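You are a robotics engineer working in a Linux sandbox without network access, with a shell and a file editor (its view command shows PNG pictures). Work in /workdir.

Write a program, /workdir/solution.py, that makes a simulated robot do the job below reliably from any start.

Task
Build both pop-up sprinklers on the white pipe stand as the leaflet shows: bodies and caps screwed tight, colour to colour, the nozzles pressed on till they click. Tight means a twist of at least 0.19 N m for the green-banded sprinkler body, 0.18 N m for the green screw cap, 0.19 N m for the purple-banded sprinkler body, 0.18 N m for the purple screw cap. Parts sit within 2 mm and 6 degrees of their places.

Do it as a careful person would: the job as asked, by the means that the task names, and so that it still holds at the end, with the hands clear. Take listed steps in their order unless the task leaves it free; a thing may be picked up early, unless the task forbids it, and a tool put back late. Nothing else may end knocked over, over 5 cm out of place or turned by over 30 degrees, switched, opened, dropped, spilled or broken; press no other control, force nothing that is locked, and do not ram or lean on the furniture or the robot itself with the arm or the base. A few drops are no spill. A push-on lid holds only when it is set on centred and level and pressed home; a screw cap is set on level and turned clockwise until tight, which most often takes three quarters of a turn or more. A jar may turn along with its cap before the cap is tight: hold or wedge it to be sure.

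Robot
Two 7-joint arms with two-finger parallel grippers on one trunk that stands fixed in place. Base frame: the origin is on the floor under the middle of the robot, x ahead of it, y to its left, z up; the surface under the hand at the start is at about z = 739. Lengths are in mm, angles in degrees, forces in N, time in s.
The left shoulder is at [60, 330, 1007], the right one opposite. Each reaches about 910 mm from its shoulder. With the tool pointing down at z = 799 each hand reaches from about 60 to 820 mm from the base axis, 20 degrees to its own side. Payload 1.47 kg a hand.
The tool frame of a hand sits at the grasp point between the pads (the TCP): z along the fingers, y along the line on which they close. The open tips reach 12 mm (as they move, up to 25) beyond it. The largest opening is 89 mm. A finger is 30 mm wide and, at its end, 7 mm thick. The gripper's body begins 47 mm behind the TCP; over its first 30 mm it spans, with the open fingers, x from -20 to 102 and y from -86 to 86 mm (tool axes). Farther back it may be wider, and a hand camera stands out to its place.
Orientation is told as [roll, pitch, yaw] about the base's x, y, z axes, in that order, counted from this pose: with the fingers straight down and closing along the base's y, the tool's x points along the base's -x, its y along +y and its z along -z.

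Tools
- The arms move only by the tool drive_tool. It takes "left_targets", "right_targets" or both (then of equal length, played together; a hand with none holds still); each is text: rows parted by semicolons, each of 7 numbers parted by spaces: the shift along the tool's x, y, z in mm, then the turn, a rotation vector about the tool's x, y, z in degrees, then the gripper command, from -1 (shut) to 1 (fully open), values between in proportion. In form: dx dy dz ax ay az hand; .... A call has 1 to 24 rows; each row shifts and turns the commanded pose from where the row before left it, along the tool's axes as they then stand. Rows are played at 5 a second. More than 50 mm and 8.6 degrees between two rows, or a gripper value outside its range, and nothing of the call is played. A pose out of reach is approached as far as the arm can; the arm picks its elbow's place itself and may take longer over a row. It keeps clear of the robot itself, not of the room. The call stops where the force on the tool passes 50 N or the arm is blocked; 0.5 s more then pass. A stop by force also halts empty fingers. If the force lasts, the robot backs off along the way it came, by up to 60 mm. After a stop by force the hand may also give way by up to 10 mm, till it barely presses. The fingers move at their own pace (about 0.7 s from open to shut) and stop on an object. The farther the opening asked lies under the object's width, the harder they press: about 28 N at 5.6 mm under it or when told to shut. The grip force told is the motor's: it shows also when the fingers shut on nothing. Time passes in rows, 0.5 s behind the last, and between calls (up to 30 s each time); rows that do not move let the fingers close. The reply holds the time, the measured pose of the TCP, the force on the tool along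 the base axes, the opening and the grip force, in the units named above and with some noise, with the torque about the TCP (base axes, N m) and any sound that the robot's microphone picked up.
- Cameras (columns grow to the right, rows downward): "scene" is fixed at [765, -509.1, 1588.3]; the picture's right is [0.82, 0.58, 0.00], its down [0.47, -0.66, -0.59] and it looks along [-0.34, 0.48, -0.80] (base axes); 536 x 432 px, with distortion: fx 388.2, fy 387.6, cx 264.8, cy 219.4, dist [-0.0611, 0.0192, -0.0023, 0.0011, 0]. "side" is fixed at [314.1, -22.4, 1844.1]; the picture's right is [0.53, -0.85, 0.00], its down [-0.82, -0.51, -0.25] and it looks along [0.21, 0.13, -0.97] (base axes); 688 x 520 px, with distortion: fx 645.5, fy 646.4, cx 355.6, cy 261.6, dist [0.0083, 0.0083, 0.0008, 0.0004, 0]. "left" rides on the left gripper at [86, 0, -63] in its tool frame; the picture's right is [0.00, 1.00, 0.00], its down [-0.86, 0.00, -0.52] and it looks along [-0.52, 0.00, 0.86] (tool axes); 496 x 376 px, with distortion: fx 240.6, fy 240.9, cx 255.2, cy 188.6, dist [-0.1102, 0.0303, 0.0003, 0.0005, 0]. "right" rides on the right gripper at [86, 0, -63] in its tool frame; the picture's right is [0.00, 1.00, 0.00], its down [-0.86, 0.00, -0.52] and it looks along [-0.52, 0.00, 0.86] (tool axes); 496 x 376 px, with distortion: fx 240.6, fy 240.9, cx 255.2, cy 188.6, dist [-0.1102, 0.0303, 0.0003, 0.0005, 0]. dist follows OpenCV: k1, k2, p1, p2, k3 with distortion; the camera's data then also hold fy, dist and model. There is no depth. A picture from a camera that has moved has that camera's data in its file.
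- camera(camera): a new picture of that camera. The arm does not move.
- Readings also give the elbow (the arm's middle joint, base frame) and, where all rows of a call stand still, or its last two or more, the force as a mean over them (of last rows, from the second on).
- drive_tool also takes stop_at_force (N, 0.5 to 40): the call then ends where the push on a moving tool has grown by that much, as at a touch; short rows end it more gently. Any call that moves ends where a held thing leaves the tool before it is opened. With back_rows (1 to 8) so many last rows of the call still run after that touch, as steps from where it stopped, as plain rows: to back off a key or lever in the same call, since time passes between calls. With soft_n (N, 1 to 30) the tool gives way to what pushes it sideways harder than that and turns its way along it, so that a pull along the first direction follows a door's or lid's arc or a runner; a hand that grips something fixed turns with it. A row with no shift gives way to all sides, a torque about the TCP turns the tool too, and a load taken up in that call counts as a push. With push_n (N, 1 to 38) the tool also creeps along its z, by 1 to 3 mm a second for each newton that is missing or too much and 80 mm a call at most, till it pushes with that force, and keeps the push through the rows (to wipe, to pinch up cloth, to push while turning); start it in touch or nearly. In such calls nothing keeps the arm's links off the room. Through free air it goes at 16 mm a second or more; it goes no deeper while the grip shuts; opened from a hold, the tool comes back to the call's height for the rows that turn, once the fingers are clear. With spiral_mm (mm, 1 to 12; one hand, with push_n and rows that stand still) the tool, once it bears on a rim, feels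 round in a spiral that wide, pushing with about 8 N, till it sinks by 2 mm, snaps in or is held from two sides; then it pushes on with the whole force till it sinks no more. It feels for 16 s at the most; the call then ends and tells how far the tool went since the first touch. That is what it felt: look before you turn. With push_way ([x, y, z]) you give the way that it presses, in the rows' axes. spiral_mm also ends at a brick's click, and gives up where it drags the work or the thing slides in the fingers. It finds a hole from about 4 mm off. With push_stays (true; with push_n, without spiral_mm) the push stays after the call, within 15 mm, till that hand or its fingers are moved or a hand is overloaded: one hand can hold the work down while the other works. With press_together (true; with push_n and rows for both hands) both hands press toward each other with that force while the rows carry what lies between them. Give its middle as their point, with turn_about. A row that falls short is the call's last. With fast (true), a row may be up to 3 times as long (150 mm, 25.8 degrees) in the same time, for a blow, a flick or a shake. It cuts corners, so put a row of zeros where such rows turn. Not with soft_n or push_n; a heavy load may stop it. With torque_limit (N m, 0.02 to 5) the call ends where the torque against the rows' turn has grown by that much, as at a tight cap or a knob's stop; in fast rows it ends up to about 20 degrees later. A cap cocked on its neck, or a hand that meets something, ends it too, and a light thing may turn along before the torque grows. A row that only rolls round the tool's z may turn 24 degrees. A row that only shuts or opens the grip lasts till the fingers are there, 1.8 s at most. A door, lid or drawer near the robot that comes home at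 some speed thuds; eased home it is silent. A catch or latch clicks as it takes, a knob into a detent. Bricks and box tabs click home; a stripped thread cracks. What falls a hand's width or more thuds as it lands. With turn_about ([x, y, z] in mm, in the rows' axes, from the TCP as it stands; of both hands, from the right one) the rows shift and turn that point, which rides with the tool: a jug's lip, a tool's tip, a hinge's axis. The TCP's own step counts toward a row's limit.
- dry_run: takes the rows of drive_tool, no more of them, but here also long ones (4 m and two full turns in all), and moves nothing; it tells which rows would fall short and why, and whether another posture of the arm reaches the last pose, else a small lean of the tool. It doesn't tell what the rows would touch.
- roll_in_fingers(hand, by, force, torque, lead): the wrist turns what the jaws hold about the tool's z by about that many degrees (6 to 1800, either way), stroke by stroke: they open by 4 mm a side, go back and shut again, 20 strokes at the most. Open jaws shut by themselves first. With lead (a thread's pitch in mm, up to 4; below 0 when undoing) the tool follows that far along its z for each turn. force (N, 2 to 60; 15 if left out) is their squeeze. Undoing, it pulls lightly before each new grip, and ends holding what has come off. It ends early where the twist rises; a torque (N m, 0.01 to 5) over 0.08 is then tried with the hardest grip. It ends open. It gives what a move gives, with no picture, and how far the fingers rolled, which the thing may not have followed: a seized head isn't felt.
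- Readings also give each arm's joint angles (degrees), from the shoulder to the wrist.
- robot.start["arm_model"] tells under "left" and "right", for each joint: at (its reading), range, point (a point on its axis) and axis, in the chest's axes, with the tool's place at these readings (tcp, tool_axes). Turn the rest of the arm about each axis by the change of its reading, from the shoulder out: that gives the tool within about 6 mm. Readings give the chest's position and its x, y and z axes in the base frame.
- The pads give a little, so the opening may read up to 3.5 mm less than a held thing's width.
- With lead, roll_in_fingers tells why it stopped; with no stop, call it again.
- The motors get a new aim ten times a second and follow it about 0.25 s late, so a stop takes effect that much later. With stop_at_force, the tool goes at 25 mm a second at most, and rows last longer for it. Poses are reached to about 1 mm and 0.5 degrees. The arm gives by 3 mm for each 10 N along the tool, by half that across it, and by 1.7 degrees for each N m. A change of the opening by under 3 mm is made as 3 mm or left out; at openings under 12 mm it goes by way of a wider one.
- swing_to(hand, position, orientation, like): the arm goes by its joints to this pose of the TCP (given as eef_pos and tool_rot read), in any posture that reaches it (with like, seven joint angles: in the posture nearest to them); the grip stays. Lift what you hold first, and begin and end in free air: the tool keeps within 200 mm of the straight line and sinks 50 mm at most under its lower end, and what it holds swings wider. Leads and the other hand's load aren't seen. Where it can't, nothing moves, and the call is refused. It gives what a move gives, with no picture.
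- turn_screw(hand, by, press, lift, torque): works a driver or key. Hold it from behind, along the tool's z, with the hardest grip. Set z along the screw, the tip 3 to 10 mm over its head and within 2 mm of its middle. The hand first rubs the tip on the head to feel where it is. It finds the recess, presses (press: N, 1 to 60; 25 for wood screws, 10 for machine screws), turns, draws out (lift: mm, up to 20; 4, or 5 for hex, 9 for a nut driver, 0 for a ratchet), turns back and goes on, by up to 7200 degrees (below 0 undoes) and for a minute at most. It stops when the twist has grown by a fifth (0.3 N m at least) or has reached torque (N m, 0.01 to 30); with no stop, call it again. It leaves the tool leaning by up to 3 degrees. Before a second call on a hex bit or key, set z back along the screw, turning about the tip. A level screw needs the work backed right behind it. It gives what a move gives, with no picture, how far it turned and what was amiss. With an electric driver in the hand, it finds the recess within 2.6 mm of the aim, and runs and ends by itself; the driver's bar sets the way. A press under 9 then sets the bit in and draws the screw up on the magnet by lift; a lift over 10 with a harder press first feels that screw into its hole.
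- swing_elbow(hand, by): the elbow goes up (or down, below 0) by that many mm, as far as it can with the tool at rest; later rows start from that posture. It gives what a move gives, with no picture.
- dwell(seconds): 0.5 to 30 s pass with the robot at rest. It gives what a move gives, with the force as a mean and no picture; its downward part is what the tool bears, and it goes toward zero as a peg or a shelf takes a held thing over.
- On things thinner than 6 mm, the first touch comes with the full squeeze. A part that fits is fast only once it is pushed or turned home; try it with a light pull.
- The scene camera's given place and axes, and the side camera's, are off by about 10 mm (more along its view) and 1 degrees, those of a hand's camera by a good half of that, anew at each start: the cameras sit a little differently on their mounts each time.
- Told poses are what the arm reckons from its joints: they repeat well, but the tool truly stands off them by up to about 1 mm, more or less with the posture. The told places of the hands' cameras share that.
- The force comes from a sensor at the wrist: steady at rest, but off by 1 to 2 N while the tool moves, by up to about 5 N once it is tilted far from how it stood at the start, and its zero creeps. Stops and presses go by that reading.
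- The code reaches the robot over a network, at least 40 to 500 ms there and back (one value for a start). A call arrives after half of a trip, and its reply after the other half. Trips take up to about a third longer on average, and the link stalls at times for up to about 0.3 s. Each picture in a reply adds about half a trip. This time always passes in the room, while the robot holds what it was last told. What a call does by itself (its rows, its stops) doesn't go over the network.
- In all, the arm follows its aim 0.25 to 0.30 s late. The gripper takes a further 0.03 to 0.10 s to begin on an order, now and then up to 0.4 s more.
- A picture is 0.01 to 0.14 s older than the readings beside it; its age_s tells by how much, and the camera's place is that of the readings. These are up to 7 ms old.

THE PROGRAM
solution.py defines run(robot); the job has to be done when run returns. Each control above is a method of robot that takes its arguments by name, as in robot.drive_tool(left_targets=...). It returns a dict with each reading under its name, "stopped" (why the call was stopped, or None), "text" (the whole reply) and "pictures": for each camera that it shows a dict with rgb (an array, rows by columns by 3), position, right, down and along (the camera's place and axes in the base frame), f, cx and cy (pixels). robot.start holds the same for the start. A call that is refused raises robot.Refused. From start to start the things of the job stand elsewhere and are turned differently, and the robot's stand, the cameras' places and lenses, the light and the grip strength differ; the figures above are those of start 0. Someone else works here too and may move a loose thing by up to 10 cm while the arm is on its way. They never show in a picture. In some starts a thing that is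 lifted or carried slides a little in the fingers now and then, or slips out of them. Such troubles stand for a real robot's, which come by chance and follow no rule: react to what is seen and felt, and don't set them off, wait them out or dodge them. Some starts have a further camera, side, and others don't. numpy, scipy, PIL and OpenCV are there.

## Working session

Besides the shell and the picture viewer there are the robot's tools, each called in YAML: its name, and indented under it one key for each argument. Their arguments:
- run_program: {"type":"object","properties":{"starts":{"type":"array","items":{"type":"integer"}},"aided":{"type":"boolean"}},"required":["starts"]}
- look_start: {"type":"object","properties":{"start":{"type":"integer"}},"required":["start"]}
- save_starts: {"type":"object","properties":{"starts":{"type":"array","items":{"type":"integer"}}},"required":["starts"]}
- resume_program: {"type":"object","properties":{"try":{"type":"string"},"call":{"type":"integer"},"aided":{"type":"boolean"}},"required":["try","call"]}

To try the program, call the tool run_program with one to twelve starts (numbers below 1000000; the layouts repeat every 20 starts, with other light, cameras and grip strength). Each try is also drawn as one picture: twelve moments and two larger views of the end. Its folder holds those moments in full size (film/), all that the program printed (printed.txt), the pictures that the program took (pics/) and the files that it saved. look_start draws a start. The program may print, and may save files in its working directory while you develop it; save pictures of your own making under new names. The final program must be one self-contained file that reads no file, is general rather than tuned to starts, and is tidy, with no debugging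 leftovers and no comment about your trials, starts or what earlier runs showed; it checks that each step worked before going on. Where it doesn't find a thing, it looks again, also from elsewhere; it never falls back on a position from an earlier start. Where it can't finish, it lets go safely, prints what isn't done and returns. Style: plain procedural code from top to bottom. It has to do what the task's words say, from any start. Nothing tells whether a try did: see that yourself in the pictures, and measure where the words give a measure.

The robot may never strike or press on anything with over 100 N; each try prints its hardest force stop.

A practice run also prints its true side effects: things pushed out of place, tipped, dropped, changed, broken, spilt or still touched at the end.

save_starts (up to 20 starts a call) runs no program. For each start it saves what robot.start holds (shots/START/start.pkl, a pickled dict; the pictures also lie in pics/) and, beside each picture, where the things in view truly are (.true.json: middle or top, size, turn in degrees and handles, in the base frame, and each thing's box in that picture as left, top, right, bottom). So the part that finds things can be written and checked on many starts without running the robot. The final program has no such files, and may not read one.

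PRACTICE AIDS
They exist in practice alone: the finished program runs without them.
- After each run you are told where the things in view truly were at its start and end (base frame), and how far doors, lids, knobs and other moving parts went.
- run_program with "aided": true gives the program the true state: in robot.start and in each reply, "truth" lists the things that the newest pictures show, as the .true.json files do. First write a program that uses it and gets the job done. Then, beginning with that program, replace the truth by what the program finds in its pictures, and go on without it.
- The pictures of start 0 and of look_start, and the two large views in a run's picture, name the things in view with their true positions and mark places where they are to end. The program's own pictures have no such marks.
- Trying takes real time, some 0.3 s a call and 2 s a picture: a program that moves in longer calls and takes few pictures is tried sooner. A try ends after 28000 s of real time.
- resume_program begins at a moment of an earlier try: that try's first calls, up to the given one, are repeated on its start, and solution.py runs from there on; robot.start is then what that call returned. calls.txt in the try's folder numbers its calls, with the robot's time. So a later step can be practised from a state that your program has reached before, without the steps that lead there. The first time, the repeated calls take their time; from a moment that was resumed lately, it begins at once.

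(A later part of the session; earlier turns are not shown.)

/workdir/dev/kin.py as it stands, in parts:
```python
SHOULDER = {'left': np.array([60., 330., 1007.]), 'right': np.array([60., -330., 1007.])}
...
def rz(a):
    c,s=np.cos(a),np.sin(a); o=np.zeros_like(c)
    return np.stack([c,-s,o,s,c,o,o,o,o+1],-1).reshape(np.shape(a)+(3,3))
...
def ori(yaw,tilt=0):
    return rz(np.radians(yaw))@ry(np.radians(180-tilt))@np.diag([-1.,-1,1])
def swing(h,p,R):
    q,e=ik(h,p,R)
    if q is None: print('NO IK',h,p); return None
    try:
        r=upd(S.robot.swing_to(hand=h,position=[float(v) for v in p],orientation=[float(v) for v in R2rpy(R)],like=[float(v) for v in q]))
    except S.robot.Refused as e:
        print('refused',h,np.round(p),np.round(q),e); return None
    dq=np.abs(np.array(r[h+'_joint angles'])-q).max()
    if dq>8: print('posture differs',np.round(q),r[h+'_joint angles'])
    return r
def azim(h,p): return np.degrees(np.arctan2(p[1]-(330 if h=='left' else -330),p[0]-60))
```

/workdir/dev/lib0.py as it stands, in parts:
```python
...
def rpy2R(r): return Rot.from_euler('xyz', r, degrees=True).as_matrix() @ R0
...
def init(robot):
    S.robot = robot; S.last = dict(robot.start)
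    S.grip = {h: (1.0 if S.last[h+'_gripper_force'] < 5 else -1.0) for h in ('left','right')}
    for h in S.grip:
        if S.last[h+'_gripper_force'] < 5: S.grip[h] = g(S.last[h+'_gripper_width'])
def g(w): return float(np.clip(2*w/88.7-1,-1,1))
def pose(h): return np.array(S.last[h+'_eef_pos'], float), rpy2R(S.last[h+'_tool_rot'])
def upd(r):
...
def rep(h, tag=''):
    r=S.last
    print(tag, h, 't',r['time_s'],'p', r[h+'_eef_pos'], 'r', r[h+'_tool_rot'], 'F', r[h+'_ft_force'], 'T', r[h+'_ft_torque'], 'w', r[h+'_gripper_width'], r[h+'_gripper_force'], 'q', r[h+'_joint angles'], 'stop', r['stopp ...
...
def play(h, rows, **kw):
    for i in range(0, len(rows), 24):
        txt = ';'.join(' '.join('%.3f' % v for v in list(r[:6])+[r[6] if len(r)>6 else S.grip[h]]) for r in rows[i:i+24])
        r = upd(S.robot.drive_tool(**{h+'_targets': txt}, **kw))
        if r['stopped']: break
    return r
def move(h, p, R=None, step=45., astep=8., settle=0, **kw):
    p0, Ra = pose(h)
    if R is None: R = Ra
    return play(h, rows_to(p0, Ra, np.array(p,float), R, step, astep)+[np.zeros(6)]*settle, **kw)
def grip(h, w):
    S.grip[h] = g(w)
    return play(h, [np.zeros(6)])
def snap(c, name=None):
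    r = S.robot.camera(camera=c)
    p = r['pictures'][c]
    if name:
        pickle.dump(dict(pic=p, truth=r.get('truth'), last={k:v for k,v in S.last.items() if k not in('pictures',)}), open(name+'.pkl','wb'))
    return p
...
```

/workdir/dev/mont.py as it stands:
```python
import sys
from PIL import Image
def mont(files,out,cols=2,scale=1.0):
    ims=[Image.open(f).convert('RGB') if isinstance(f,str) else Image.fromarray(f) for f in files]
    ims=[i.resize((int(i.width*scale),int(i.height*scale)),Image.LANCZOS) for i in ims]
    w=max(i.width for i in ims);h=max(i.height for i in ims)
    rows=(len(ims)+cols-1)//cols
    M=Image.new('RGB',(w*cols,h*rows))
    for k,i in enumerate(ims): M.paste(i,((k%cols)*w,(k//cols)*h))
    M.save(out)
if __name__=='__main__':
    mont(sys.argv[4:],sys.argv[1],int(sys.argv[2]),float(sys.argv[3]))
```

View /workdir/v/a.png

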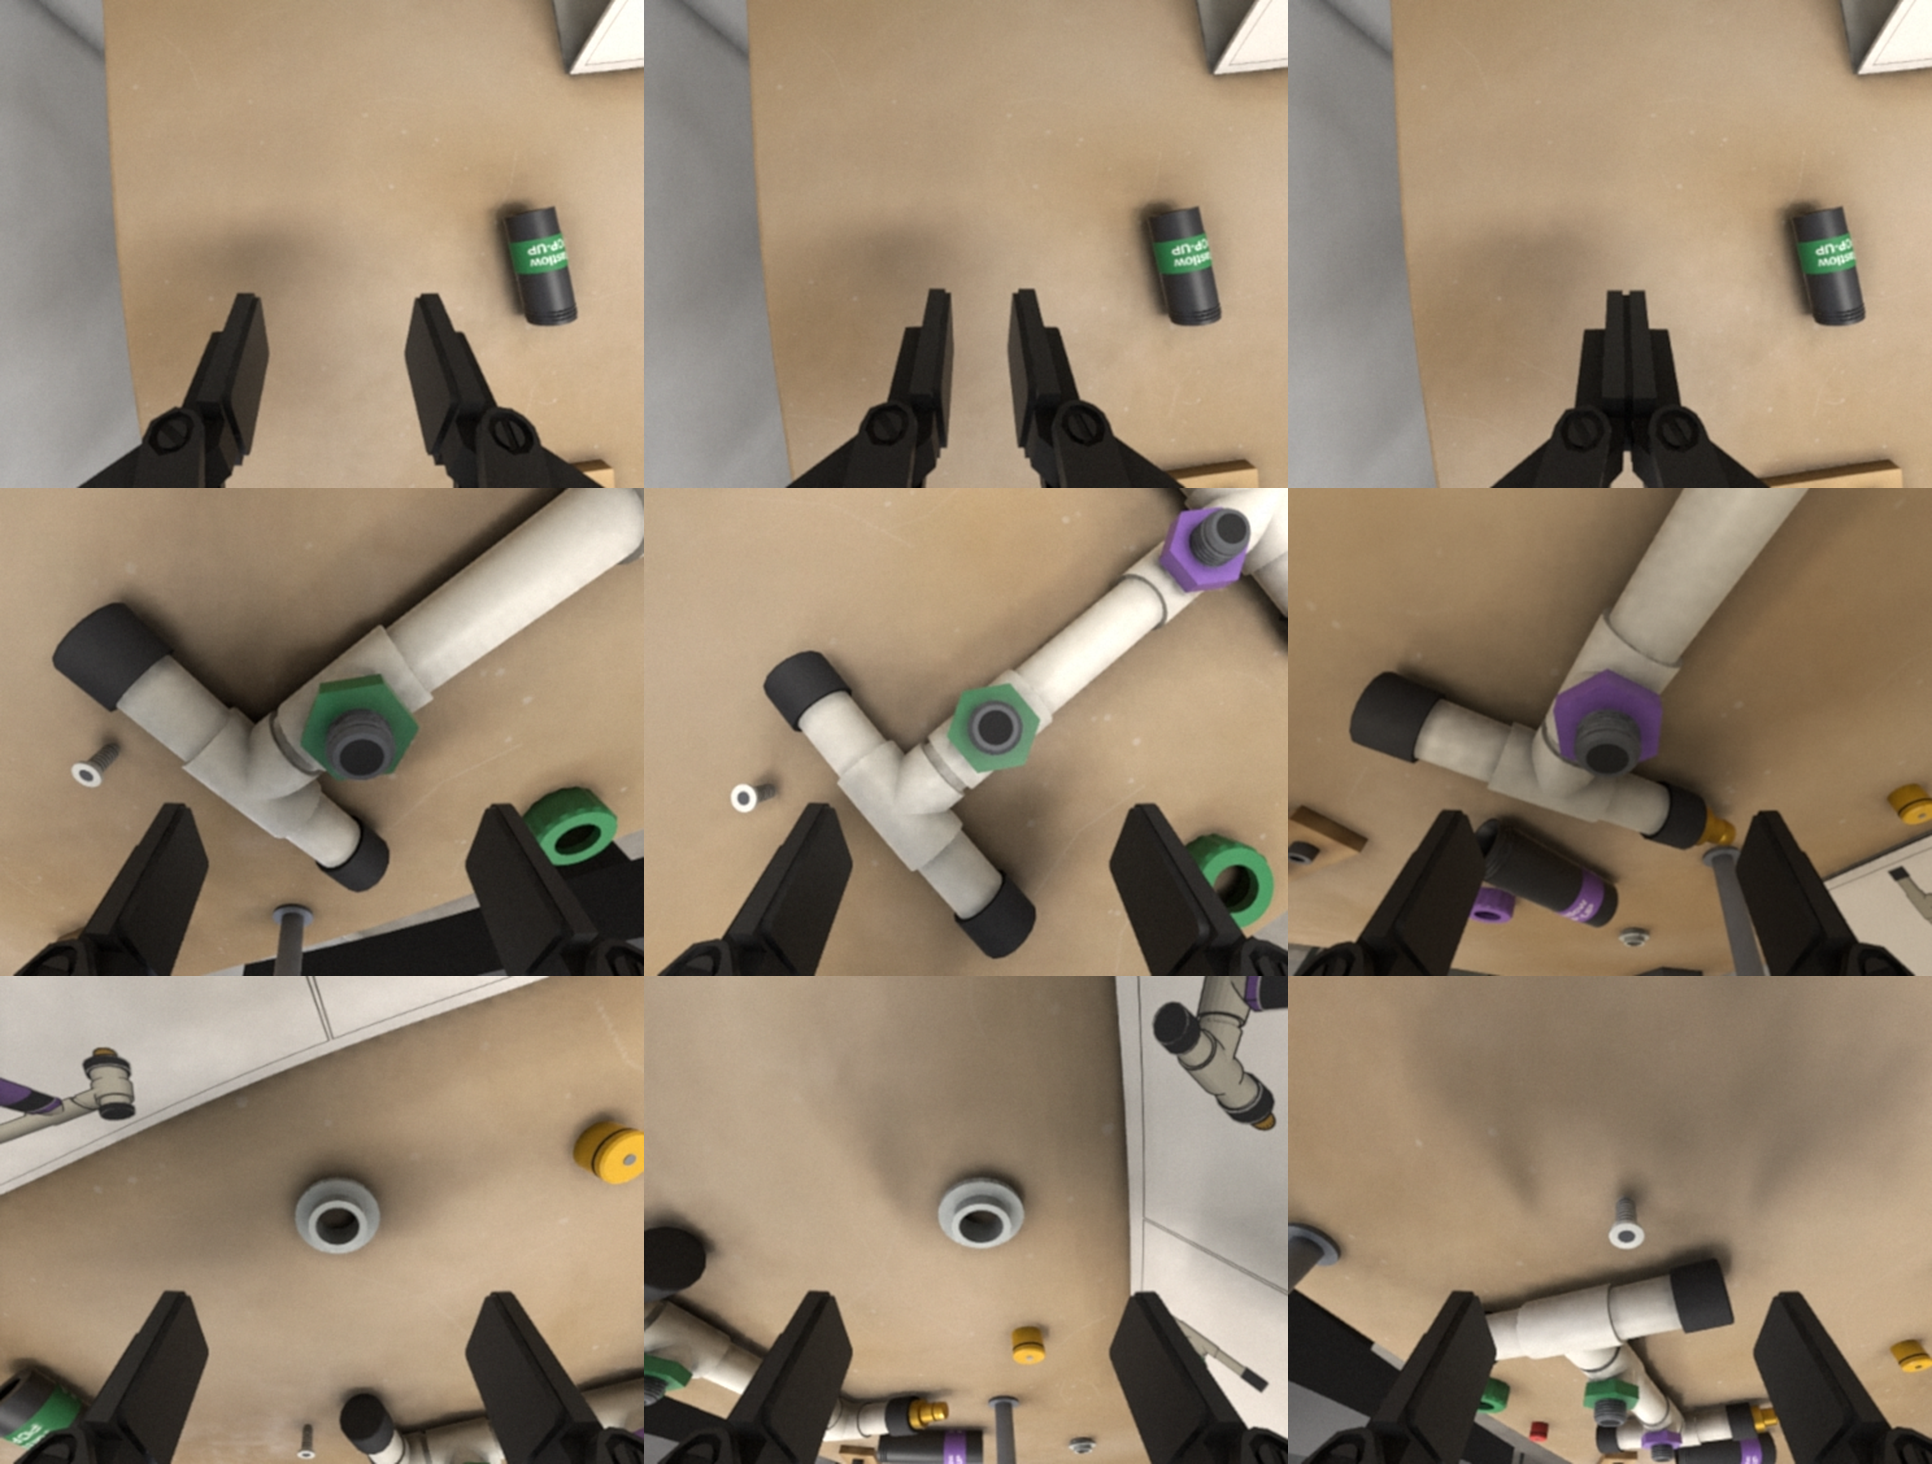

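```bash
cd /workdir && cat > dev/vis0.py <<'E'
from scipy.optimize import least_squares
from scipy import ndimage as ndi
def mkview(d,h):
    p=d['pic']; L=d['last']
    v=dict(rgb=p['rgb'],img=p['rgb'].astype(np.float32),f=np.array([p['f'],p['fy']]),c=np.array([p['cx'],p['cy']]),dist=p['dist'],
      P=np.array(p['position']),R=np.c_[p['right'],p['down'],p['along']],h=h,tp=np.array(L[h+'_eef_pos']),tR=rpy2R(L[h+'_tool_rot']),w=L[h+'_gripper_width'])
    return v
def cam(v,cal): return v['P']+v['R']@cal[:3], v['R']@Rot.from_rotvec(np.radians(cal[3:6])).as_matrix()
def proj(v,cal,X):
    P,R=cam(v,cal); Y=(X-P)@R; x=Y[...,:2]/Y[...,2:]
    k1,k2,p1,p2,k3=v['dist']; r2=(x*x).sum(-1,keepdims=True)
    xd=x*(1+k1*r2+k2*r2**2+k3*r2**3+2*(x@[p2,p1])[...,None])+r2*[p2,p1]
    if len(cal)>6: return xd*v['f']*(1+cal[6]/100)+v['c']+cal[7:9]
    return xd*v['f']+v['c']
def hidden(X,C,tubes):
    D=C-X; hid=np.zeros(len(X),bool)
    a=(D[:,:2]**2).sum(1)+1e-9; b=(X[:,:2]*D[:,:2]).sum(1)
    for r,ri,z0,z1 in tubes:
        if r<0: r=-r*.86
        disc=b*b-a*((X[:,:2]**2).sum(1)-(r-.1)**2); s=np.sqrt(np.maximum(disc,0))
        ta,tb=(z0+.05-X[:,2])/D[:,2],(z1-.05-X[:,2])/D[:,2]
        lo=np.maximum(np.maximum((-b-s)/a,np.minimum(ta,tb)),0); hi=np.minimum((-b+s)/a,np.maximum(ta,tb))
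        hid|=(disc>0)&(hi>lo)
    return hid
def contour(tubes,C,n=48):
    X=[];T=[];K=[]
    t=(np.arange(n)+.5)*2*np.pi/n; e=np.c_[np.cos(t),np.sin(t),0*t]; et=np.c_[-np.sin(t),np.cos(t),0*t]
    for k,(r,ri,z0,z1) in enumerate(tubes):
        if r<0:
            m=(np.floor(t/(np.pi/3))+.5)*np.pi/3
            for z in (z0,z1):
                X.append(e*(-r*np.cos(np.pi/6)/np.cos(t-m))[:,None]+[0,0,z]);T.append(np.c_[-np.sin(m),np.cos(m),0*m])
            continue
        for z in (z0,z1):
            X.append(e*r+[0,0,z]);T.append(et)
            if ri>0: X.append(e*ri+[0,0,z]);T.append(et)
        a0=np.arctan2(C[1],C[0]); da=np.arccos(min(1,r/np.hypot(C[0],C[1])))
        for a in (a0-da,a0+da):
            zz=z0+(z1-z0)*(np.arange(8)+.5)/8
            X.append(np.c_[r*np.cos(a)+0*zz,r*np.sin(a)+0*zz,zz]);T.append(np.tile([0,0,1.],(8,1)))
    return np.vstack(X),np.vstack(T)
def edges(v,u,n,reach):
    s=np.arange(-reach-1.5,reach+1.51,.5); t=np.c_[-n[:,1],n[:,0]]
    prof=0
    for k in (-1,0,1):
        q=((u+k*t)[:,None]+s[None,:,None]*n[:,None]).astype(np.float32)
        prof=prof+cv2.remap(v['img'],q[...,0],q[...,1],cv2.INTER_CUBIC,borderMode=cv2.BORDER_REPLICATE)/3
    g=np.linalg.norm(prof[:,3:]-prof[:,:-3],axis=2)/1.5/np.sqrt(3); s=(s[3:]+s[:-3])/2
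    pk=(g[:,1:-1]>=g[:,:-2])&(g[:,1:-1]>g[:,2:])
    sc=pk*np.sqrt(g[:,1:-1])*(g[:,1:-1]>2)*np.exp(-(s[1:-1]/reach)**2)
    i=sc.argmax(1)+1; r=np.arange(len(u)); a,b,c=g[r,i-1],g[r,i],g[r,i+1]
    off=s[i]+.25*(a-c)/np.minimum(a-2*b+c,-1e-6)
    return np.clip(off,-reach-1,reach+1),b*(sc.max(1)>0)
def overlay(v,uv,cen,half=60,z=6,uv2=None):
    x0,y0=int(cen[0])-half,int(cen[1])-half
    M=np.array([[z,0,-(x0-.5)*z-.5],[0,z,-(y0-.5)*z-.5]],float)
    im=cv2.warpAffine(v['rgb'],M,(2*half*z,2*half*z),flags=cv2.INTER_CUBIC)
    for U,col in ((uv,(255,0,0)),(uv2,(0,255,255))):
        if U is None: continue
        for p in U@M[:,:2].T+M[:,2]: 
            if np.abs(p).max()<1e4: cv2.circle(im,(int(round(p[0])),int(round(p[1]))),1,col,-1)
    return im
def ba(obs,par,free,reaches=(8,5,3,2,1.5,1.5),prior={}):
    """obs: list of (view, calname, fn(par)->(R,t,tubes))"""
    par={k:np.array(v,float) for k,v in par.items()}; par0=dict(par)
    def unpack(x):
        p=dict(par);i=0
        for k in free: n=par[k].size; p[k]=x[i:i+n].reshape(par[k].shape); i+=n
        return p
    def pts(o,p,full=False):
        v,cn,fn=o; R,t,tubes=fn(p); C=R.T@(cam(v,p[cn])[0]-t)
        X,T=contour(tubes,C); u=proj(v,p[cn],X@R.T+t)
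        if not full: return u
        d=proj(v,p[cn],(X+.1*T)@R.T+t)-u; n=np.c_[d[:,1],-d[:,0]]/(np.linalg.norm(d,axis=1)[:,None]+1e-12)
        ok=~hidden(X,C,tubes)&(u>4).all(1)&(u<[491,371]).all(1)
        return u,n,ok
    for reach in reaches:
        cor=[]
        for o in obs:
            u,n,ok=pts(o,par,True); off,g=edges(o[0],u,n,reach); ok&=g>2
            cor.append((ok,(u+off[:,None]*n)[ok],n[ok],np.minimum(g[ok]/10,1)))
        def res(x):
            p=unpack(x)
            return np.concatenate([((pts(o,p)[ok]-q)*n).sum(1)*w for o,(ok,q,n,w) in zip(obs,cor)]+[np.ravel((p[k]-par0[k])/prior.get(k,50)) for k in free])
        r=least_squares(res,np.concatenate([par[k].ravel() for k in free]),loss='cauchy',f_scale=reach/5,max_nfev=8)
        par=unpack(r.x)
    ims=[];st=[]
    for o,(ok,q,n,w) in zip(obs,cor):
        u,_,vis=pts(o,par,True); e=((u[ok]-q)*n).sum(1); g=np.abs(e)<.8
        sh=np.linalg.lstsq(n[g],e[g],rcond=None)[0] if g.sum()>3 else [0,0]
        st.append((np.median(np.abs(e)),g.sum()/max(vis.sum(),1),*sh)); ims.append((o[0],u[vis]))
    return par,ims,np.array(st)
E
cat > dev/c1.py <<'E'
import sys;sys.path.insert(0,'/workdir/dev')
from mont import mont
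exec(open('/workdir/dev/lib0.py').read());exec(open('/workdir/dev/kin.py').read());exec(open('/workdir/dev/vis0.py').read())
import glob
np.set_printoptions(precision=2,suppress=True,linewidth=150)
def V(pat,h,run='005_start0'): return [mkview(pickle.load(open(f,'rb')),h) for f in sorted(glob.glob(f'/workdir/runs/{run}/{pat}.pkl'))]
I=np.eye(3)
def showims(ims,out,half=50,z=4,cols=4):
    mont([overlay(v,u,(u.min(0)+u.max(0))/2,half,z) for v,u in ims],out,cols)
E
cat > dev/c2.py <<'E'
exec(open('/workdir/dev/c1.py').read())
vs=V('l_green_s?','left')
for v in vs[:3]+V('r_red?','right')[:2]: print(v['tR'].T@(v['P']-v['tp']), (v['tR'].T@v['R']).round(4).tolist())
obs=[(v,'L',lambda p:(I,p['cap'],[(p['cd'][0],p['cd'][1],0,18)])) for v in vs]
par,ims,st=ba(obs,dict(L=np.zeros(6),cap=[363,69,739],cd=[22.5,12.5]),['L','cap'],(14,14,10,8,5,3))
par,ims,st=ba(obs,par,['L','cap','cd'],(3,2,1.5))
print(par,st); showims(ims,'/workdir/v/a.png',60,4,3)
E
python3 dev/c2.py
```

```text
[ 87.     0.33 -63.05] [[0.0011, -0.8568, -0.5158], [0.9999, 0.0007, 0.0008], [-0.0004, -0.5157, 0.8567]]
[ 87.03   0.34 -62.91] [[0.0002, -0.8563, -0.5166], [1.0, -0.0002, 0.0008], [-0.0007, -0.5166, 0.8562]]
[ 86.79   0.52 -62.69] [[-0.0006, -0.8557, -0.5175], [1.0, -0.0006, -0.0002], [-0.0001, -0.5174, 0.8557]]
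[ 85.46  -0.28 -62.05] [[0.0001, -0.8555, -0.5177], [1.0, -0.0001, 0.0006], [-0.0005, -0.5178, 0.8555]]
[ 85.39  -0.07 -62.36] [[0.0012, -0.8556, -0.5177], [1.0, 0.0013, 0.0001], [0.0006, -0.5176, 0.8556]]
{'L': array([-3.42,  1.74, 11.29, -0.44,  0.53, -0.86]), 'cap': array([362.69,  68.2 , 739.02]), 'cd': array([22.11, 12.49])} [[ 0.25  0.68 -0.01  0.02]
 [ 0.13  1.    0.11  0.04]
 [ 0.46  0.62 -0.1  -0.12]
 [ 0.19  0.93  0.   -0.21]
 [ 0.28  0.73  0.02  0.01]
 [ 0.25  0.89 -0.26  0.15]]
```

View /workdir/v/a.png

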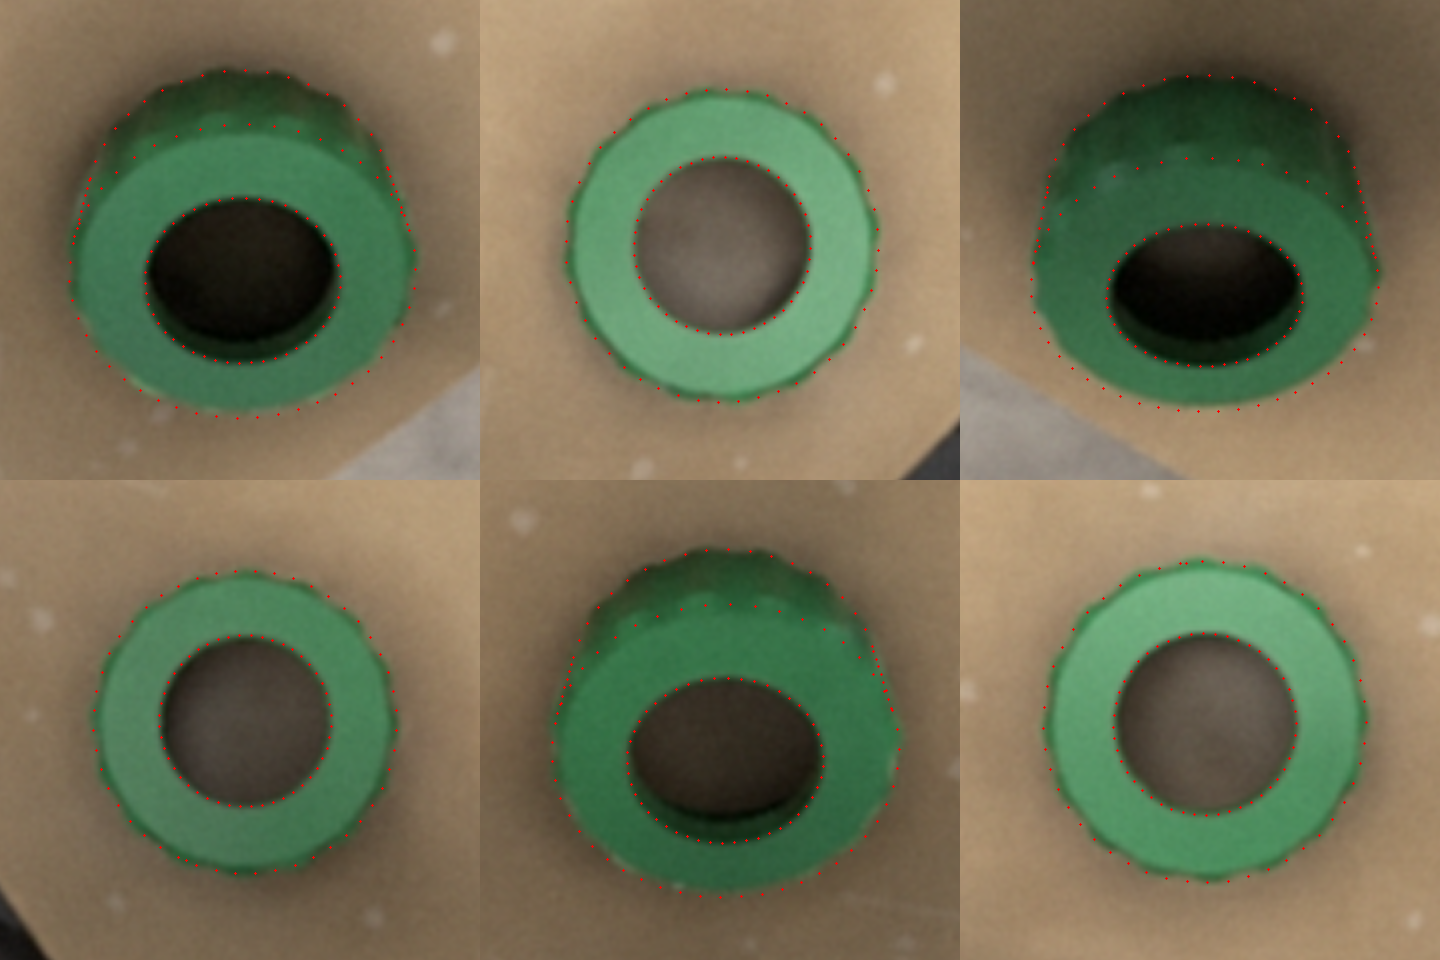

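```bash
cd /workdir && cat > dev/c2.py <<'E'
exec(open('/workdir/dev/c1.py').read())
capm=lambda d:[(d[0],0,0,d[3]),(d[2],d[1],d[3],18)]
oL=[(v,'L',lambda p:(I,p['cap'],capm(p['cd']))) for v in V('l_green_s?','left')]
oR=[(v,'R',lambda p:(I,p['capp'],capm(p['cd']))) for v in V('r_purple_s?','right')]
par=dict(L=[-3.42,1.74,11.29,-0.44,0.53,-0.86],R=np.zeros(6),cap=[363,69,739],capp=[595,-238,739],cd=[22.3,12.5,21,17])
par,ims,st=ba(oR,par,['R','capp'],(20,14,14,10,8,5,3))
par,ims,st=ba(oL+oR,par,['L','R','cap','capp','cd'],(3,2,1.5)); print(par,st)
def post(p,k): 
    d=p['pd']; return rz(np.radians(p[k][3])),p[k][:3],[(-d[0],0,d[1],d[2]),(d[3],0,d[2],d[4]-1.5),(d[6],d[5],d[4]-1.5,d[4])]
par.update(pg=[493,147,739,-78],pp=[520,20,739,-78],pd=[19.5,33,41,10.5,53,6.5,9.3],seal=[710,201,739],sd=[18,5,8,12,8.6,15],stem=[349,259,739],td=[15,3,8,92,7.5,5],
  fil=[518,261,739],fd=[4,20,6.5,3.2],noz=[375,-52,739],nd=[10.5,9.7,2.5,16])
O=dict(pg=[(v,'L',lambda p:post(p,'pg')) for v in V('l_white_pipe?','left')],
 pp=[(v,'R',lambda p:post(p,'pp')) for v in V('r_white_pipe?','right')],
 seal=[(v,'L',lambda p:(I,p['seal'],[(15,0,0,p['sd'][1]),(p['sd'][0],0,p['sd'][1],p['sd'][2]),(p['sd'][3],p['sd'][4],p['sd'][2],14)])) for v in V('l_wiper?','left')],
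 stem=[(v,'L',lambda p:(I,p['stem'],[(p['td'][0],0,0,p['td'][1]),(p['td'][2],0,p['td'][1],p['td'][3]),(p['td'][4],p['td'][5],p['td'][3],99)])) for v in V('l_short_riser_stem?','left')],
 fil=[(v,'L',lambda p:(I,p['fil'],[(p['fd'][0],0,0,p['fd'][1]),(p['fd'][2],p['fd'][3],p['fd'][1],22)])) for v in V('l_nozzle_filter?','left')],
 noz=[(v,'R',lambda p:(I,p['noz'],[(p['nd'][0],0,0,p['nd'][3]),(p['nd'][1],p['nd'][2],p['nd'][3],17)])) for v in V('r_red?','right')])
IM=[]
for k,d in zip(O,['pd','pd','sd','td','fd','nd']):
    par,ims,st=ba(O[k],par,[k],(10,6,4,3))
    par,ims,st=ba(O[k],par,[k,d],(3,2,2,1.5),{d:5,k:[50,50,.1 if d=='pd' else 50,50][:len(par[k])]}); print(k,par[k],par[d]);print(st); IM+=[ims[0],ims[2]]
showims(IM,'/workdir/v/a.png',55,4,4); pickle.dump(par,open('/workdir/dev/par0.pkl','wb'))
E
python3 dev/c2.py
```

```text
{'L': array([-3.72,  3.56,  8.07,  0.29,  0.63, -1.08]), 'R': array([ 4.51, -3.15,  5.48, -0.82, -0.4 ,  2.23]), 'cap': array([362.73,  68.19, 739.56]), 'capp': array([ 595.11, -237.92,  738.61]), 'cd': array([22.92, 12.67, 21.23, 15.82])} [[ 0.25  0.87  0.12  0.08]
 [ 0.15  0.96  0.04  0.04]
 [ 0.28  0.76 -0.14 -0.09]
 [ 0.2   0.97  0.09 -0.09]
 [ 0.27  0.82  0.07  0.06]
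 [ 0.25  0.96 -0.21  0.16]
 [ 0.34  0.81  0.16 -0.08]
 [ 0.2   0.88  0.02  0.08]
 [ 0.39  0.79 -0.24 -0.04]
 [ 0.22  0.88 -0.02 -0.1 ]
 [ 0.25  0.81 -0.11  0.03]
 [ 0.19  0.7   0.07  0.04]]
pg [493.14 145.81 739.98 -79.24] [19.18 33.5  41.03 10.42 53.1   6.47  9.45]
[[ 0.81  0.34 -0.02  0.09]
 [ 0.91  0.31 -0.04 -0.08]
 [ 0.65  0.37  0.02  0.06]
 [ 0.91  0.27 -0.03 -0.12]
 [ 0.92  0.3  -0.05 -0.06]
 [ 0.98  0.3   0.18  0.05]]
pp [519.95  21.37 739.56 -75.36] [19.25 32.96 41.28  9.72 53.04  7.15  9.43]
[[ 0.89  0.27 -0.14 -0.01]
 [ 0.85  0.33 -0.02 -0.05]
 [ 0.88  0.28  0.07 -0.1 ]
 [ 0.62  0.48  0.15 -0.05]
 [ 0.54  0.55  0.14  0.08]
 [ 0.79  0.4  -0.05  0.07]]
seal [709.81 200.93 739.18] [18.33  7.77  7.77 12.16  9.02 15.  ]
[[ 0.1   0.93 -0.05  0.07]
 [ 0.13  1.   -0.13  0.06]
 [ 0.23  0.92  0.22  0.13]
 [ 0.28  0.96  0.22 -0.3 ]]
stem [349.06 258.54 740.16] [15.04  2.08  8.5  91.79  6.93  4.81]
[[ 0.5   0.73  0.07 -0.25]
 [ 0.56  0.79  0.35 -0.05]
 [ 0.3   0.82  0.01  0.1 ]
 [ 0.44  0.73  0.03 -0.19]
 [ 0.42  0.79  0.03  0.05]
 [ 0.39  0.81  0.03  0.08]]
fil [517.97 260.71 739.63] [ 2.88 21.98  6.75  3.2 ]
[[ 0.31  0.91 -0.04  0.36]
 [ 0.2   0.86  0.17 -0.27]
 [ 0.15  0.88 -0.14 -0.18]
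 [ 0.38  1.    0.34 -0.38]
 [ 0.13  0.89 -0.06 -0.07]
 [ 0.07  1.   -0.06 -0.07]]
noz [374.71 -52.35 738.96] [10.56  9.44  2.32 15.26]
[[ 0.3   0.73  0.15  0.02]
 [ 0.11  0.88 -0.02 -0.08]
 [ 0.43  0.74 -0.17 -0.13]
 [ 0.16  0.82  0.05 -0.01]
 [ 0.33  0.78  0.19  0.03]
 [ 0.3   0.75 -0.2   0.19]]
```

View /workdir/v/a.png

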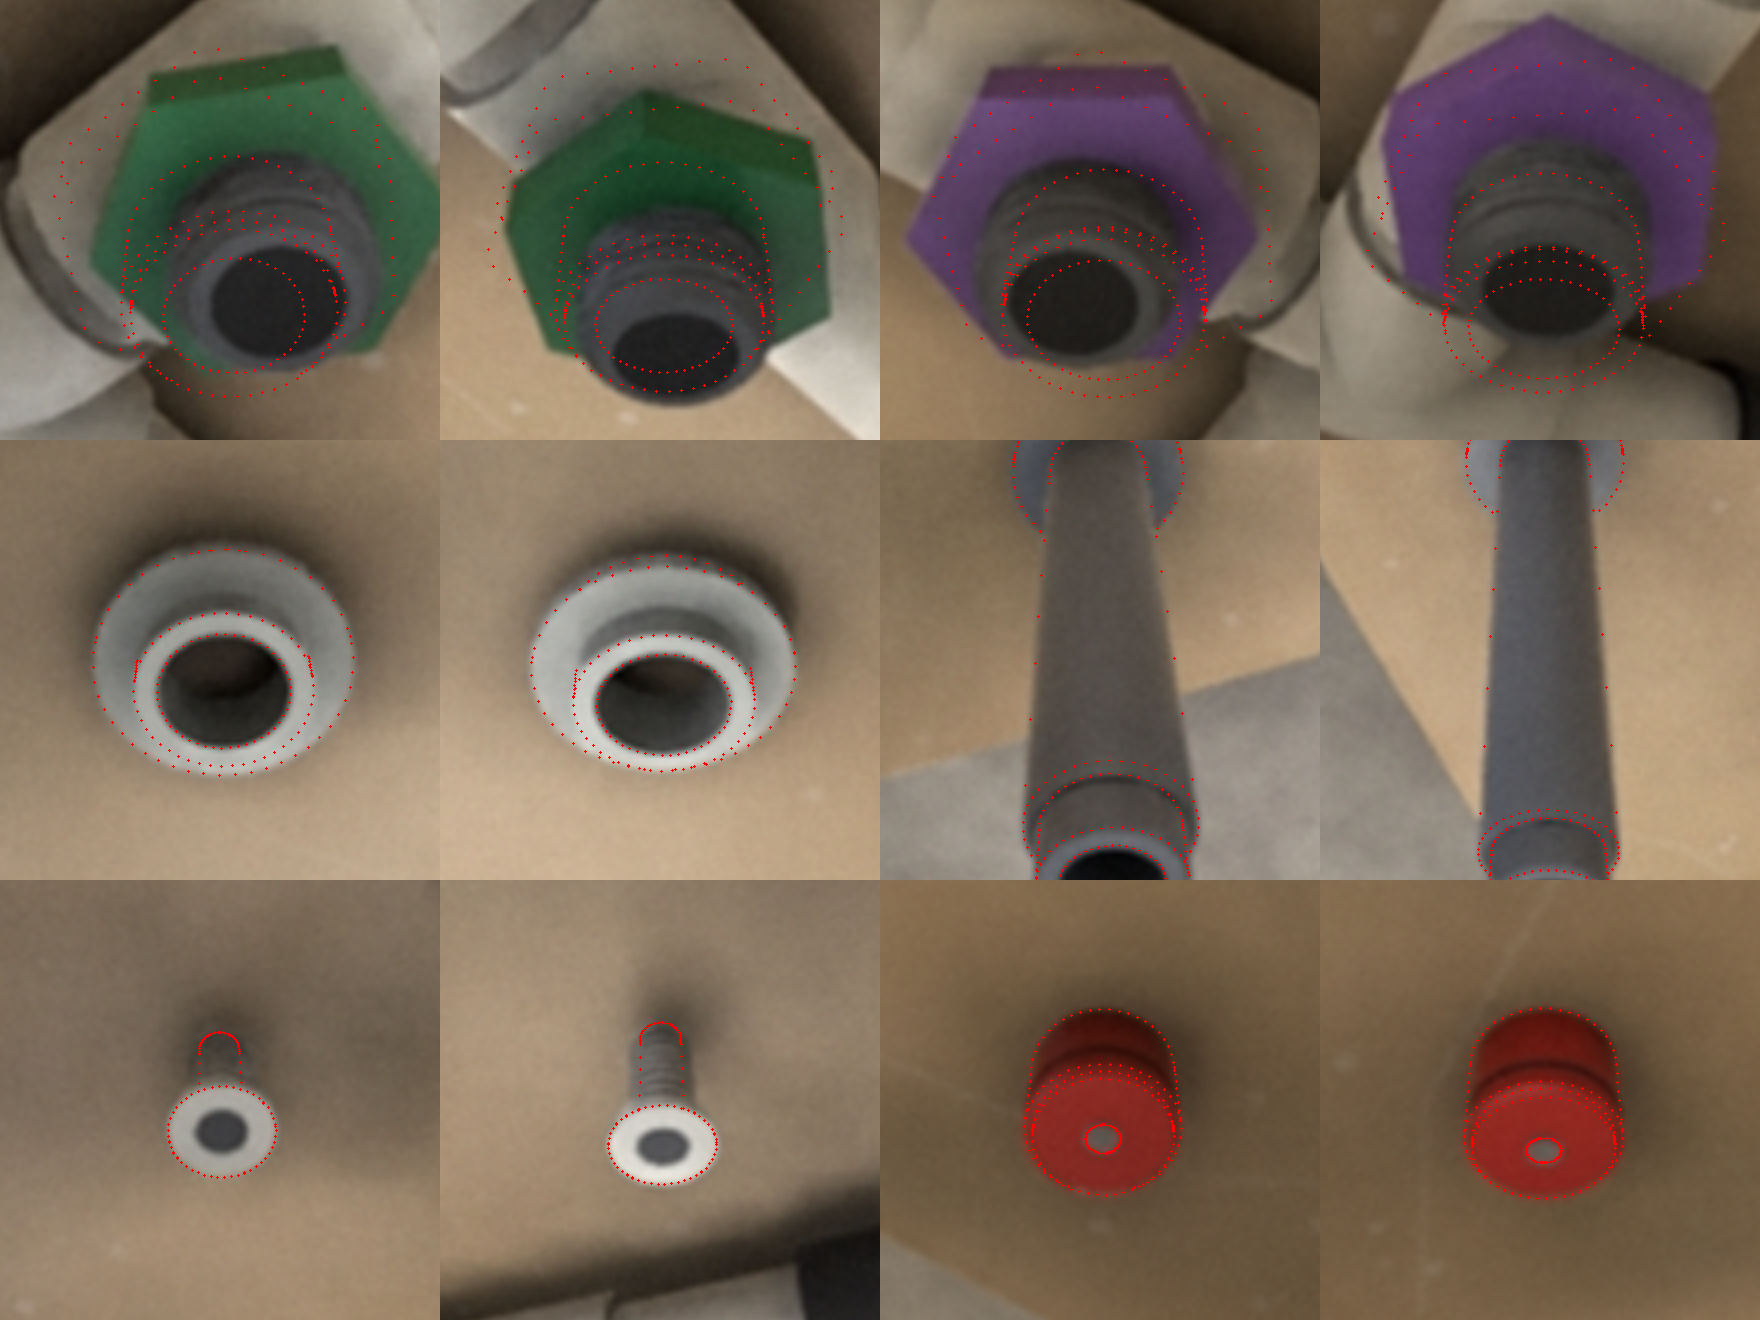

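```bash
cd /workdir && cat > dev/c3.py <<'E'
exec(open('/workdir/dev/c1.py').read())
par=pickle.load(open('/workdir/dev/par0.pkl','rb'))
def post(p,k): 
    d=p['pd']; return rz(np.radians(p[k][3])),p[k][:3],[(-d[0],0,d[1],d[2]),(d[3],0,d[2],53-1.5),(d[5],d[4],53-1.5,53)]
par.update(pg=[494,141,739,-78],pp=[519,27,739,-78],pd=[19.5,33,41,10,6.5,9.3])
O=dict(pg=[(v,'L',lambda p:post(p,'pg')) for v in V('l_white_pipe?','left')],
 pp=[(v,'R',lambda p:post(p,'pp')) for v in V('r_white_pipe?','right')])
IM=[]
for k,d in zip(O,['pd','pd']):
    par,ims,st=ba(O[k],par,[k],(14,14,10,10,6,6,4,3))
    par,ims,st=ba(O[k],par,[k,d],(4,3,2,2,1.5),{d:5}); print(k,par[k],par[d]);print(st); IM+=ims[:4]
showims(IM,'/workdir/v/a.png',55,4,4); pickle.dump(par,open('/workdir/dev/par1.pkl','wb'))
E
python3 dev/c3.py
```

```text
pg [ 492.51  141.42  739.61 -106.64] [18.84 33.91 41.86 10.    6.17  9.99]
[[ 0.4   0.78  0.3  -0.04]
 [ 0.45  0.73  0.19 -0.32]
 [ 0.58  0.67  0.21 -0.11]
 [ 1.12  0.33  0.48 -0.64]
 [ 0.68  0.59  0.35  0.22]
 [ 0.35  0.82  0.28 -0.19]]
pp [516.15  27.74 737.91 -73.8 ] [19.06 34.91 41.53  9.98  6.01 10.06]
[[ 0.79  0.29 -0.02  0.03]
 [ 0.82  0.3  -0.05  0.05]
 [ 0.66  0.29  0.05  0.  ]
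 [ 1.04  0.25 -0.07 -0.1 ]
 [ 0.85  0.23 -0.01  0.15]
 [ 1.05  0.23 -0.    0.05]]
```

View /workdir/v/a.png

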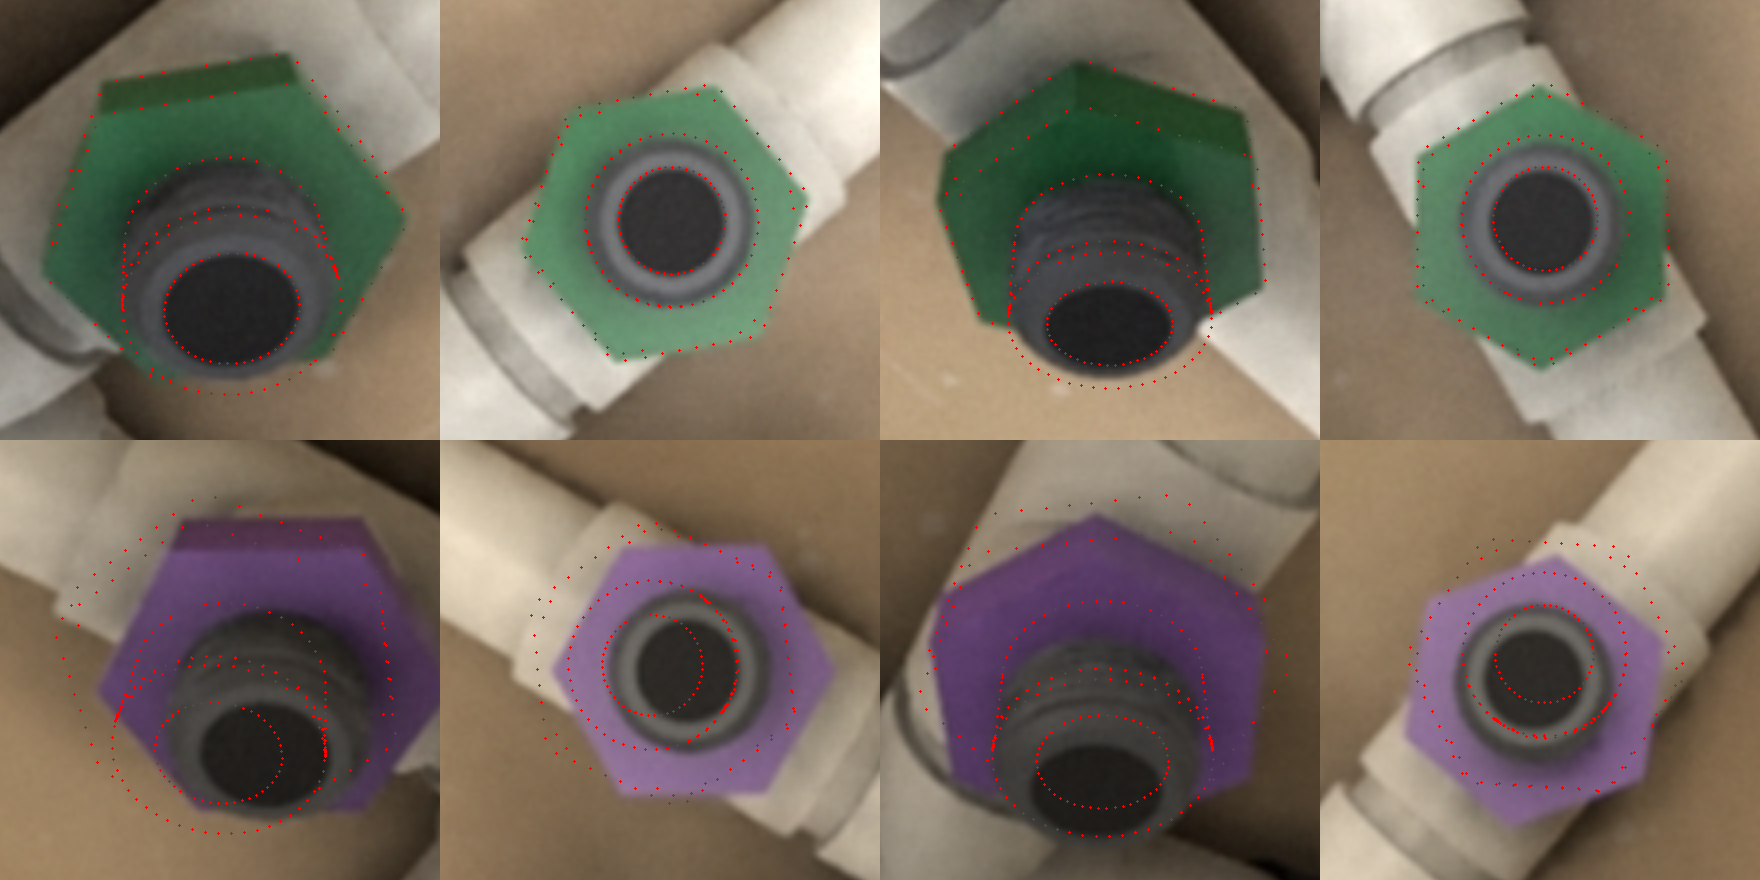

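```bash
cd /workdir && cat > dev/c4.py <<'E'
exec(open('/workdir/dev/c1.py').read())
par=pickle.load(open('/workdir/dev/par1.pkl','rb'))
def post(p,k): 
    d=p['pd']; return rz(np.radians(p[k][3])),p[k][:3],[(-d[0],0,d[1],d[2]),(d[3],0,d[2],d[6]),(d[5],d[4],52.9,53)]
capm=lambda d:[(d[0],0,d[4],d[3]),(d[2],d[1],17.9,18)]
par.update(pg=[492.5,141.4,739,-108],pp=[517.5,24,739,-108],pd=[18.5,34,42,9.7,6.1,8,50],cd=[22.6,12.6,21,16.5,.5],nozy=[720,87,739],sd=[18,5.5,7.5,12,9],fd=[6.5,3.1],nd=[10.5,9.5,2.3,16])
M=dict(pg=lambda p:post(p,'pg'),pp=lambda p:post(p,'pp'),cap=lambda p:(I,p['cap'],capm(p['cd'])),capp=lambda p:(I,p['capp'],capm(p['cd'])),
  seal=lambda p:(I,p['seal'],[(p['sd'][0],0,p['sd'][1],p['sd'][2]),(p['sd'][3],p['sd'][4],p['sd'][2],14)]),
  fil=lambda p:(I,p['fil'],[(p['fd'][0],p['fd'][1],21.9,22)]),
  noz=lambda p:(I,p['noz'],[(p['nd'][0],0,0,p['nd'][3]),(p['nd'][1],p['nd'][2],16.9,17)]),
  nozy=lambda p:(I,p['nozy'],[(p['nd'][0],0,0,p['nd'][3]),(p['nd'][1],p['nd'][2],16.9,17)]))
par={k:np.array(v,float) for k,v in par.items()}
views=[(v,'L') for v in V('l_*','left')+V('sv_l','left','004_start0')]+[(v,'R') for v in V('r_*','right')+V('sv_r','right','004_start0')]
def mkobs(lim):
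  obs=[];tag=[]
  for i,(v,c) in enumerate(views):
    for k,fn in M.items():
        X=fn(par)[1]+[0,0,45 if k in('pg','pp') else 10]; P,R=cam(v,par[c]); Y=(X-P)@R
        if Y[2]<50 or np.abs(Y[:2]/Y[2]).max()>lim: continue
        u=proj(v,par[c],X)
        if 25<u[0]<470 and 25<u[1]<350 and (u[1]<225 or 185<u[0]<315): obs.append((v,c,fn));tag.append((i,k,int(Y[2]),u.round()))
  return obs,tag
obs,tag=mkobs(.5)
par,ims,st=ba(obs,par,['L','R']+list(M),(5,4,3))
obs,tag=mkobs(1.1); print(len(obs))
par,ims,st=ba(obs,par,['L','R'],(5,4,3,3))
par,ims,st=ba(obs,par,['L','R']+list(M)+['pd','cd','sd','fd','nd'],(2,1.5,1.5))
for k in par: print(k,par[k])
print('rms shift px',np.sqrt((st[:,2:]**2).mean(0)),'mm',np.sqrt(((st[:,2:]*np.array([t[2] for t in tag])[:,None]/240)**2).mean(0)), st[:,:2].mean(0))
pickle.dump(par,open('/workdir/dev/par2.pkl','wb'))
par['L']=np.r_[par['L'],0,0,0];par['R']=np.r_[par['R'],0,0,0]
par,ims,st=ba(obs,par,['L','R']+list(M),(1.5,1.5))
print(par['L'],par['R']);print('rms shift px',np.sqrt((st[:,2:]**2).mean(0)), st[:,:2].mean(0))
E
time python3 dev/c4.py
```

```text
74
L [-2.78  2.72 10.01  0.02  0.26 -0.19]
R [ 2.45 -0.66  5.47  0.23  0.39 -0.11]
cap [362.67  68.26 738.93]
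capp [ 595.15 -237.9   739.05]
cd [22.75 12.53 21.06 15.8   0.48]
pg [ 492.33  141.36  738.96 -107.87]
pp [ 517.87   23.92  739.04 -107.6 ]
pd [18.55 34.03 41.99  9.86  6.08  8.   50.76]
seal [709.85 200.9  738.82]
sd [18.09  7.94  7.95 12.    8.9 ]
stem [349.06 258.54 740.16]
td [15.04  2.08  8.5  91.79  6.93  4.81]
fil [517.95 260.66 739.09]
fd [6.68 3.15]
noz [374.74 -52.31 739.43]
nd [10.44  9.52  2.25 15.56]
nozy [720.21  85.97 739.44]
rms shift px [0.17 0.18] mm [0.13 0.12] [0.28 0.87]
[-2.82  2.62 10.29  0.16  0.18 -0.2  -0.1  -0.41 -0.78] [ 2.3  -0.83  5.65  0.38  0.36 -0.09 -0.02 -0.4  -0.92]
rms shift px [0.17 0.18] [0.28 0.87]
real	0m46.568s
user	0m56.843s
sys	0m0.455s
```

```bash
cd /workdir && cat > dev/man0.py <<'E'
def tipz(w): return 12+np.sqrt(55**2-(w/2-8.9)**2)-42.04
def precise(h,p,R,tol=.3,n=8):
    p=np.array(p,float); move(h,p,R,settle=1)
    for i in range(n):
        p0,Ra=pose(h); e=p-p0
        if np.linalg.norm(e[:2])<tol and abs(e[2])<2*tol: break
        play(h,[np.r_[Ra.T@e*.6,0,0,0]])
    print('  precise',i,np.round(p-pose(h)[0],1))
def park(h): swing(h,[350,SHOULDER[h][1]*1.6,1050],ori(np.sign(SHOULDER[h][1])*30,0))
def pick(h,xy,ztip,w,yaw=None,opening=None,close=0,hi=960):
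    R=ori(azim(h,xy) if yaw is None else yaw,0); p=np.r_[xy[:2],ztip+tipz(w)]
    swing(h,[p[0],p[1],hi],R); grip(h,opening or w+20)
    precise(h,p+[0,0,25],R,1); precise(h,p,R); rep(h,'before'); grip(h,w+5); grip(h,close); rep(h,'gripped')
    move(h,p+[0,0,15],step=5); move(h,[p[0],p[1],hi]); rep(h,'lifted')
    return p,R
def putback(h,p,R,w,hi=960):
    swing(h,[p[0],p[1],hi],R); move(h,p+[0,0,8],R); move(h,p-[0,0,4],R,step=2,stop_at_force=4); rep(h,'down'); grip(h,w+20); move(h,[p[0],p[1],hi])
def extra(r): print('   >>',[l for l in r['text'].split('\n') if not l.startswith(('left_','right_','chest','time_s'))])
E
cat > dev/e4.py <<'E'
def run(robot):
    init(robot); park('left'); park('right')
    h='left'; Z=739
    swing('right',[500,-130,1000],ori(90,90)); rep('right')
    C=np.array([500,-73,1014.])
    def show(name,off,views=((-90,31),(-90,100))):
        for i,(yw,tl) in enumerate(views):
            R=ori(yw,tl); p=C-R@off
            if swing(h,p+[0,60,20],R): move(h,p,R,settle=2); rep(h,name); snap('right',f'{name}{i}'); snap('left',f'own_{name}{i}'); move(h,p+[0,60,20],R)
    for name,xy,zt,w,off,yaw in [('seal',[709.9,200.9],8.6,24,26,60),('cap',[362.7,68.3],7,46,22,0),('fil',[518,260.7],16,13,30,-75),('noz',[720.2,86],9,21,25,30),('spring',[328,456],45,22,40,-10)]:
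        p,R=pick(h,xy,Z+zt,w,yaw,hi=900); show(name,[0,0,off]); putback(h,p,R,w,hi=900)
    p,R=pick(h,[349,258.6],Z+80,17); show('stem',[0,0,75],((-90,31),)); show('stemb',[0,0,100],((-90,100),)); putback(h,p,R,17)
    a=np.array([np.cos(np.radians(14)),np.sin(np.radians(14)),0]); R=ori(14,50)
    c=np.array([583,440,Z+18.5])-a*22; p=c-R[:,2]*8+[0,0,5]
    swing(h,p+[0,0,150],R); grip(h,65); move(h,p+[0,0,20],R); move(h,p,R,step=4,stop_at_force=5); rep(h); grip(h,0); rep(h); move(h,p+[0,0,150],R,step=20); rep(h)
    bot=R.T@(c+a*64.5-p); print(bot)
    show('body',bot,((-90,-9),(-90,65)))
    R2=ori(14,-40); p2=np.array([583,440,Z])-R2@bot
    putback(h,p2,R2,45); 
    for i,(yw,tl) in enumerate([(14,0),(14,31),(-80,10)]):
        R=ori(yw,tl); swing(h,np.array([583,440,Z+125])-R@[0,0,0]-ori(yw,0)@[tl*1.4,0,0],R); snap(h,f'bodytop{i}')
E
cat dev/lib0.py dev/kin.py dev/man0.py dev/e4.py > solution.py
```

```text
(no output)
```

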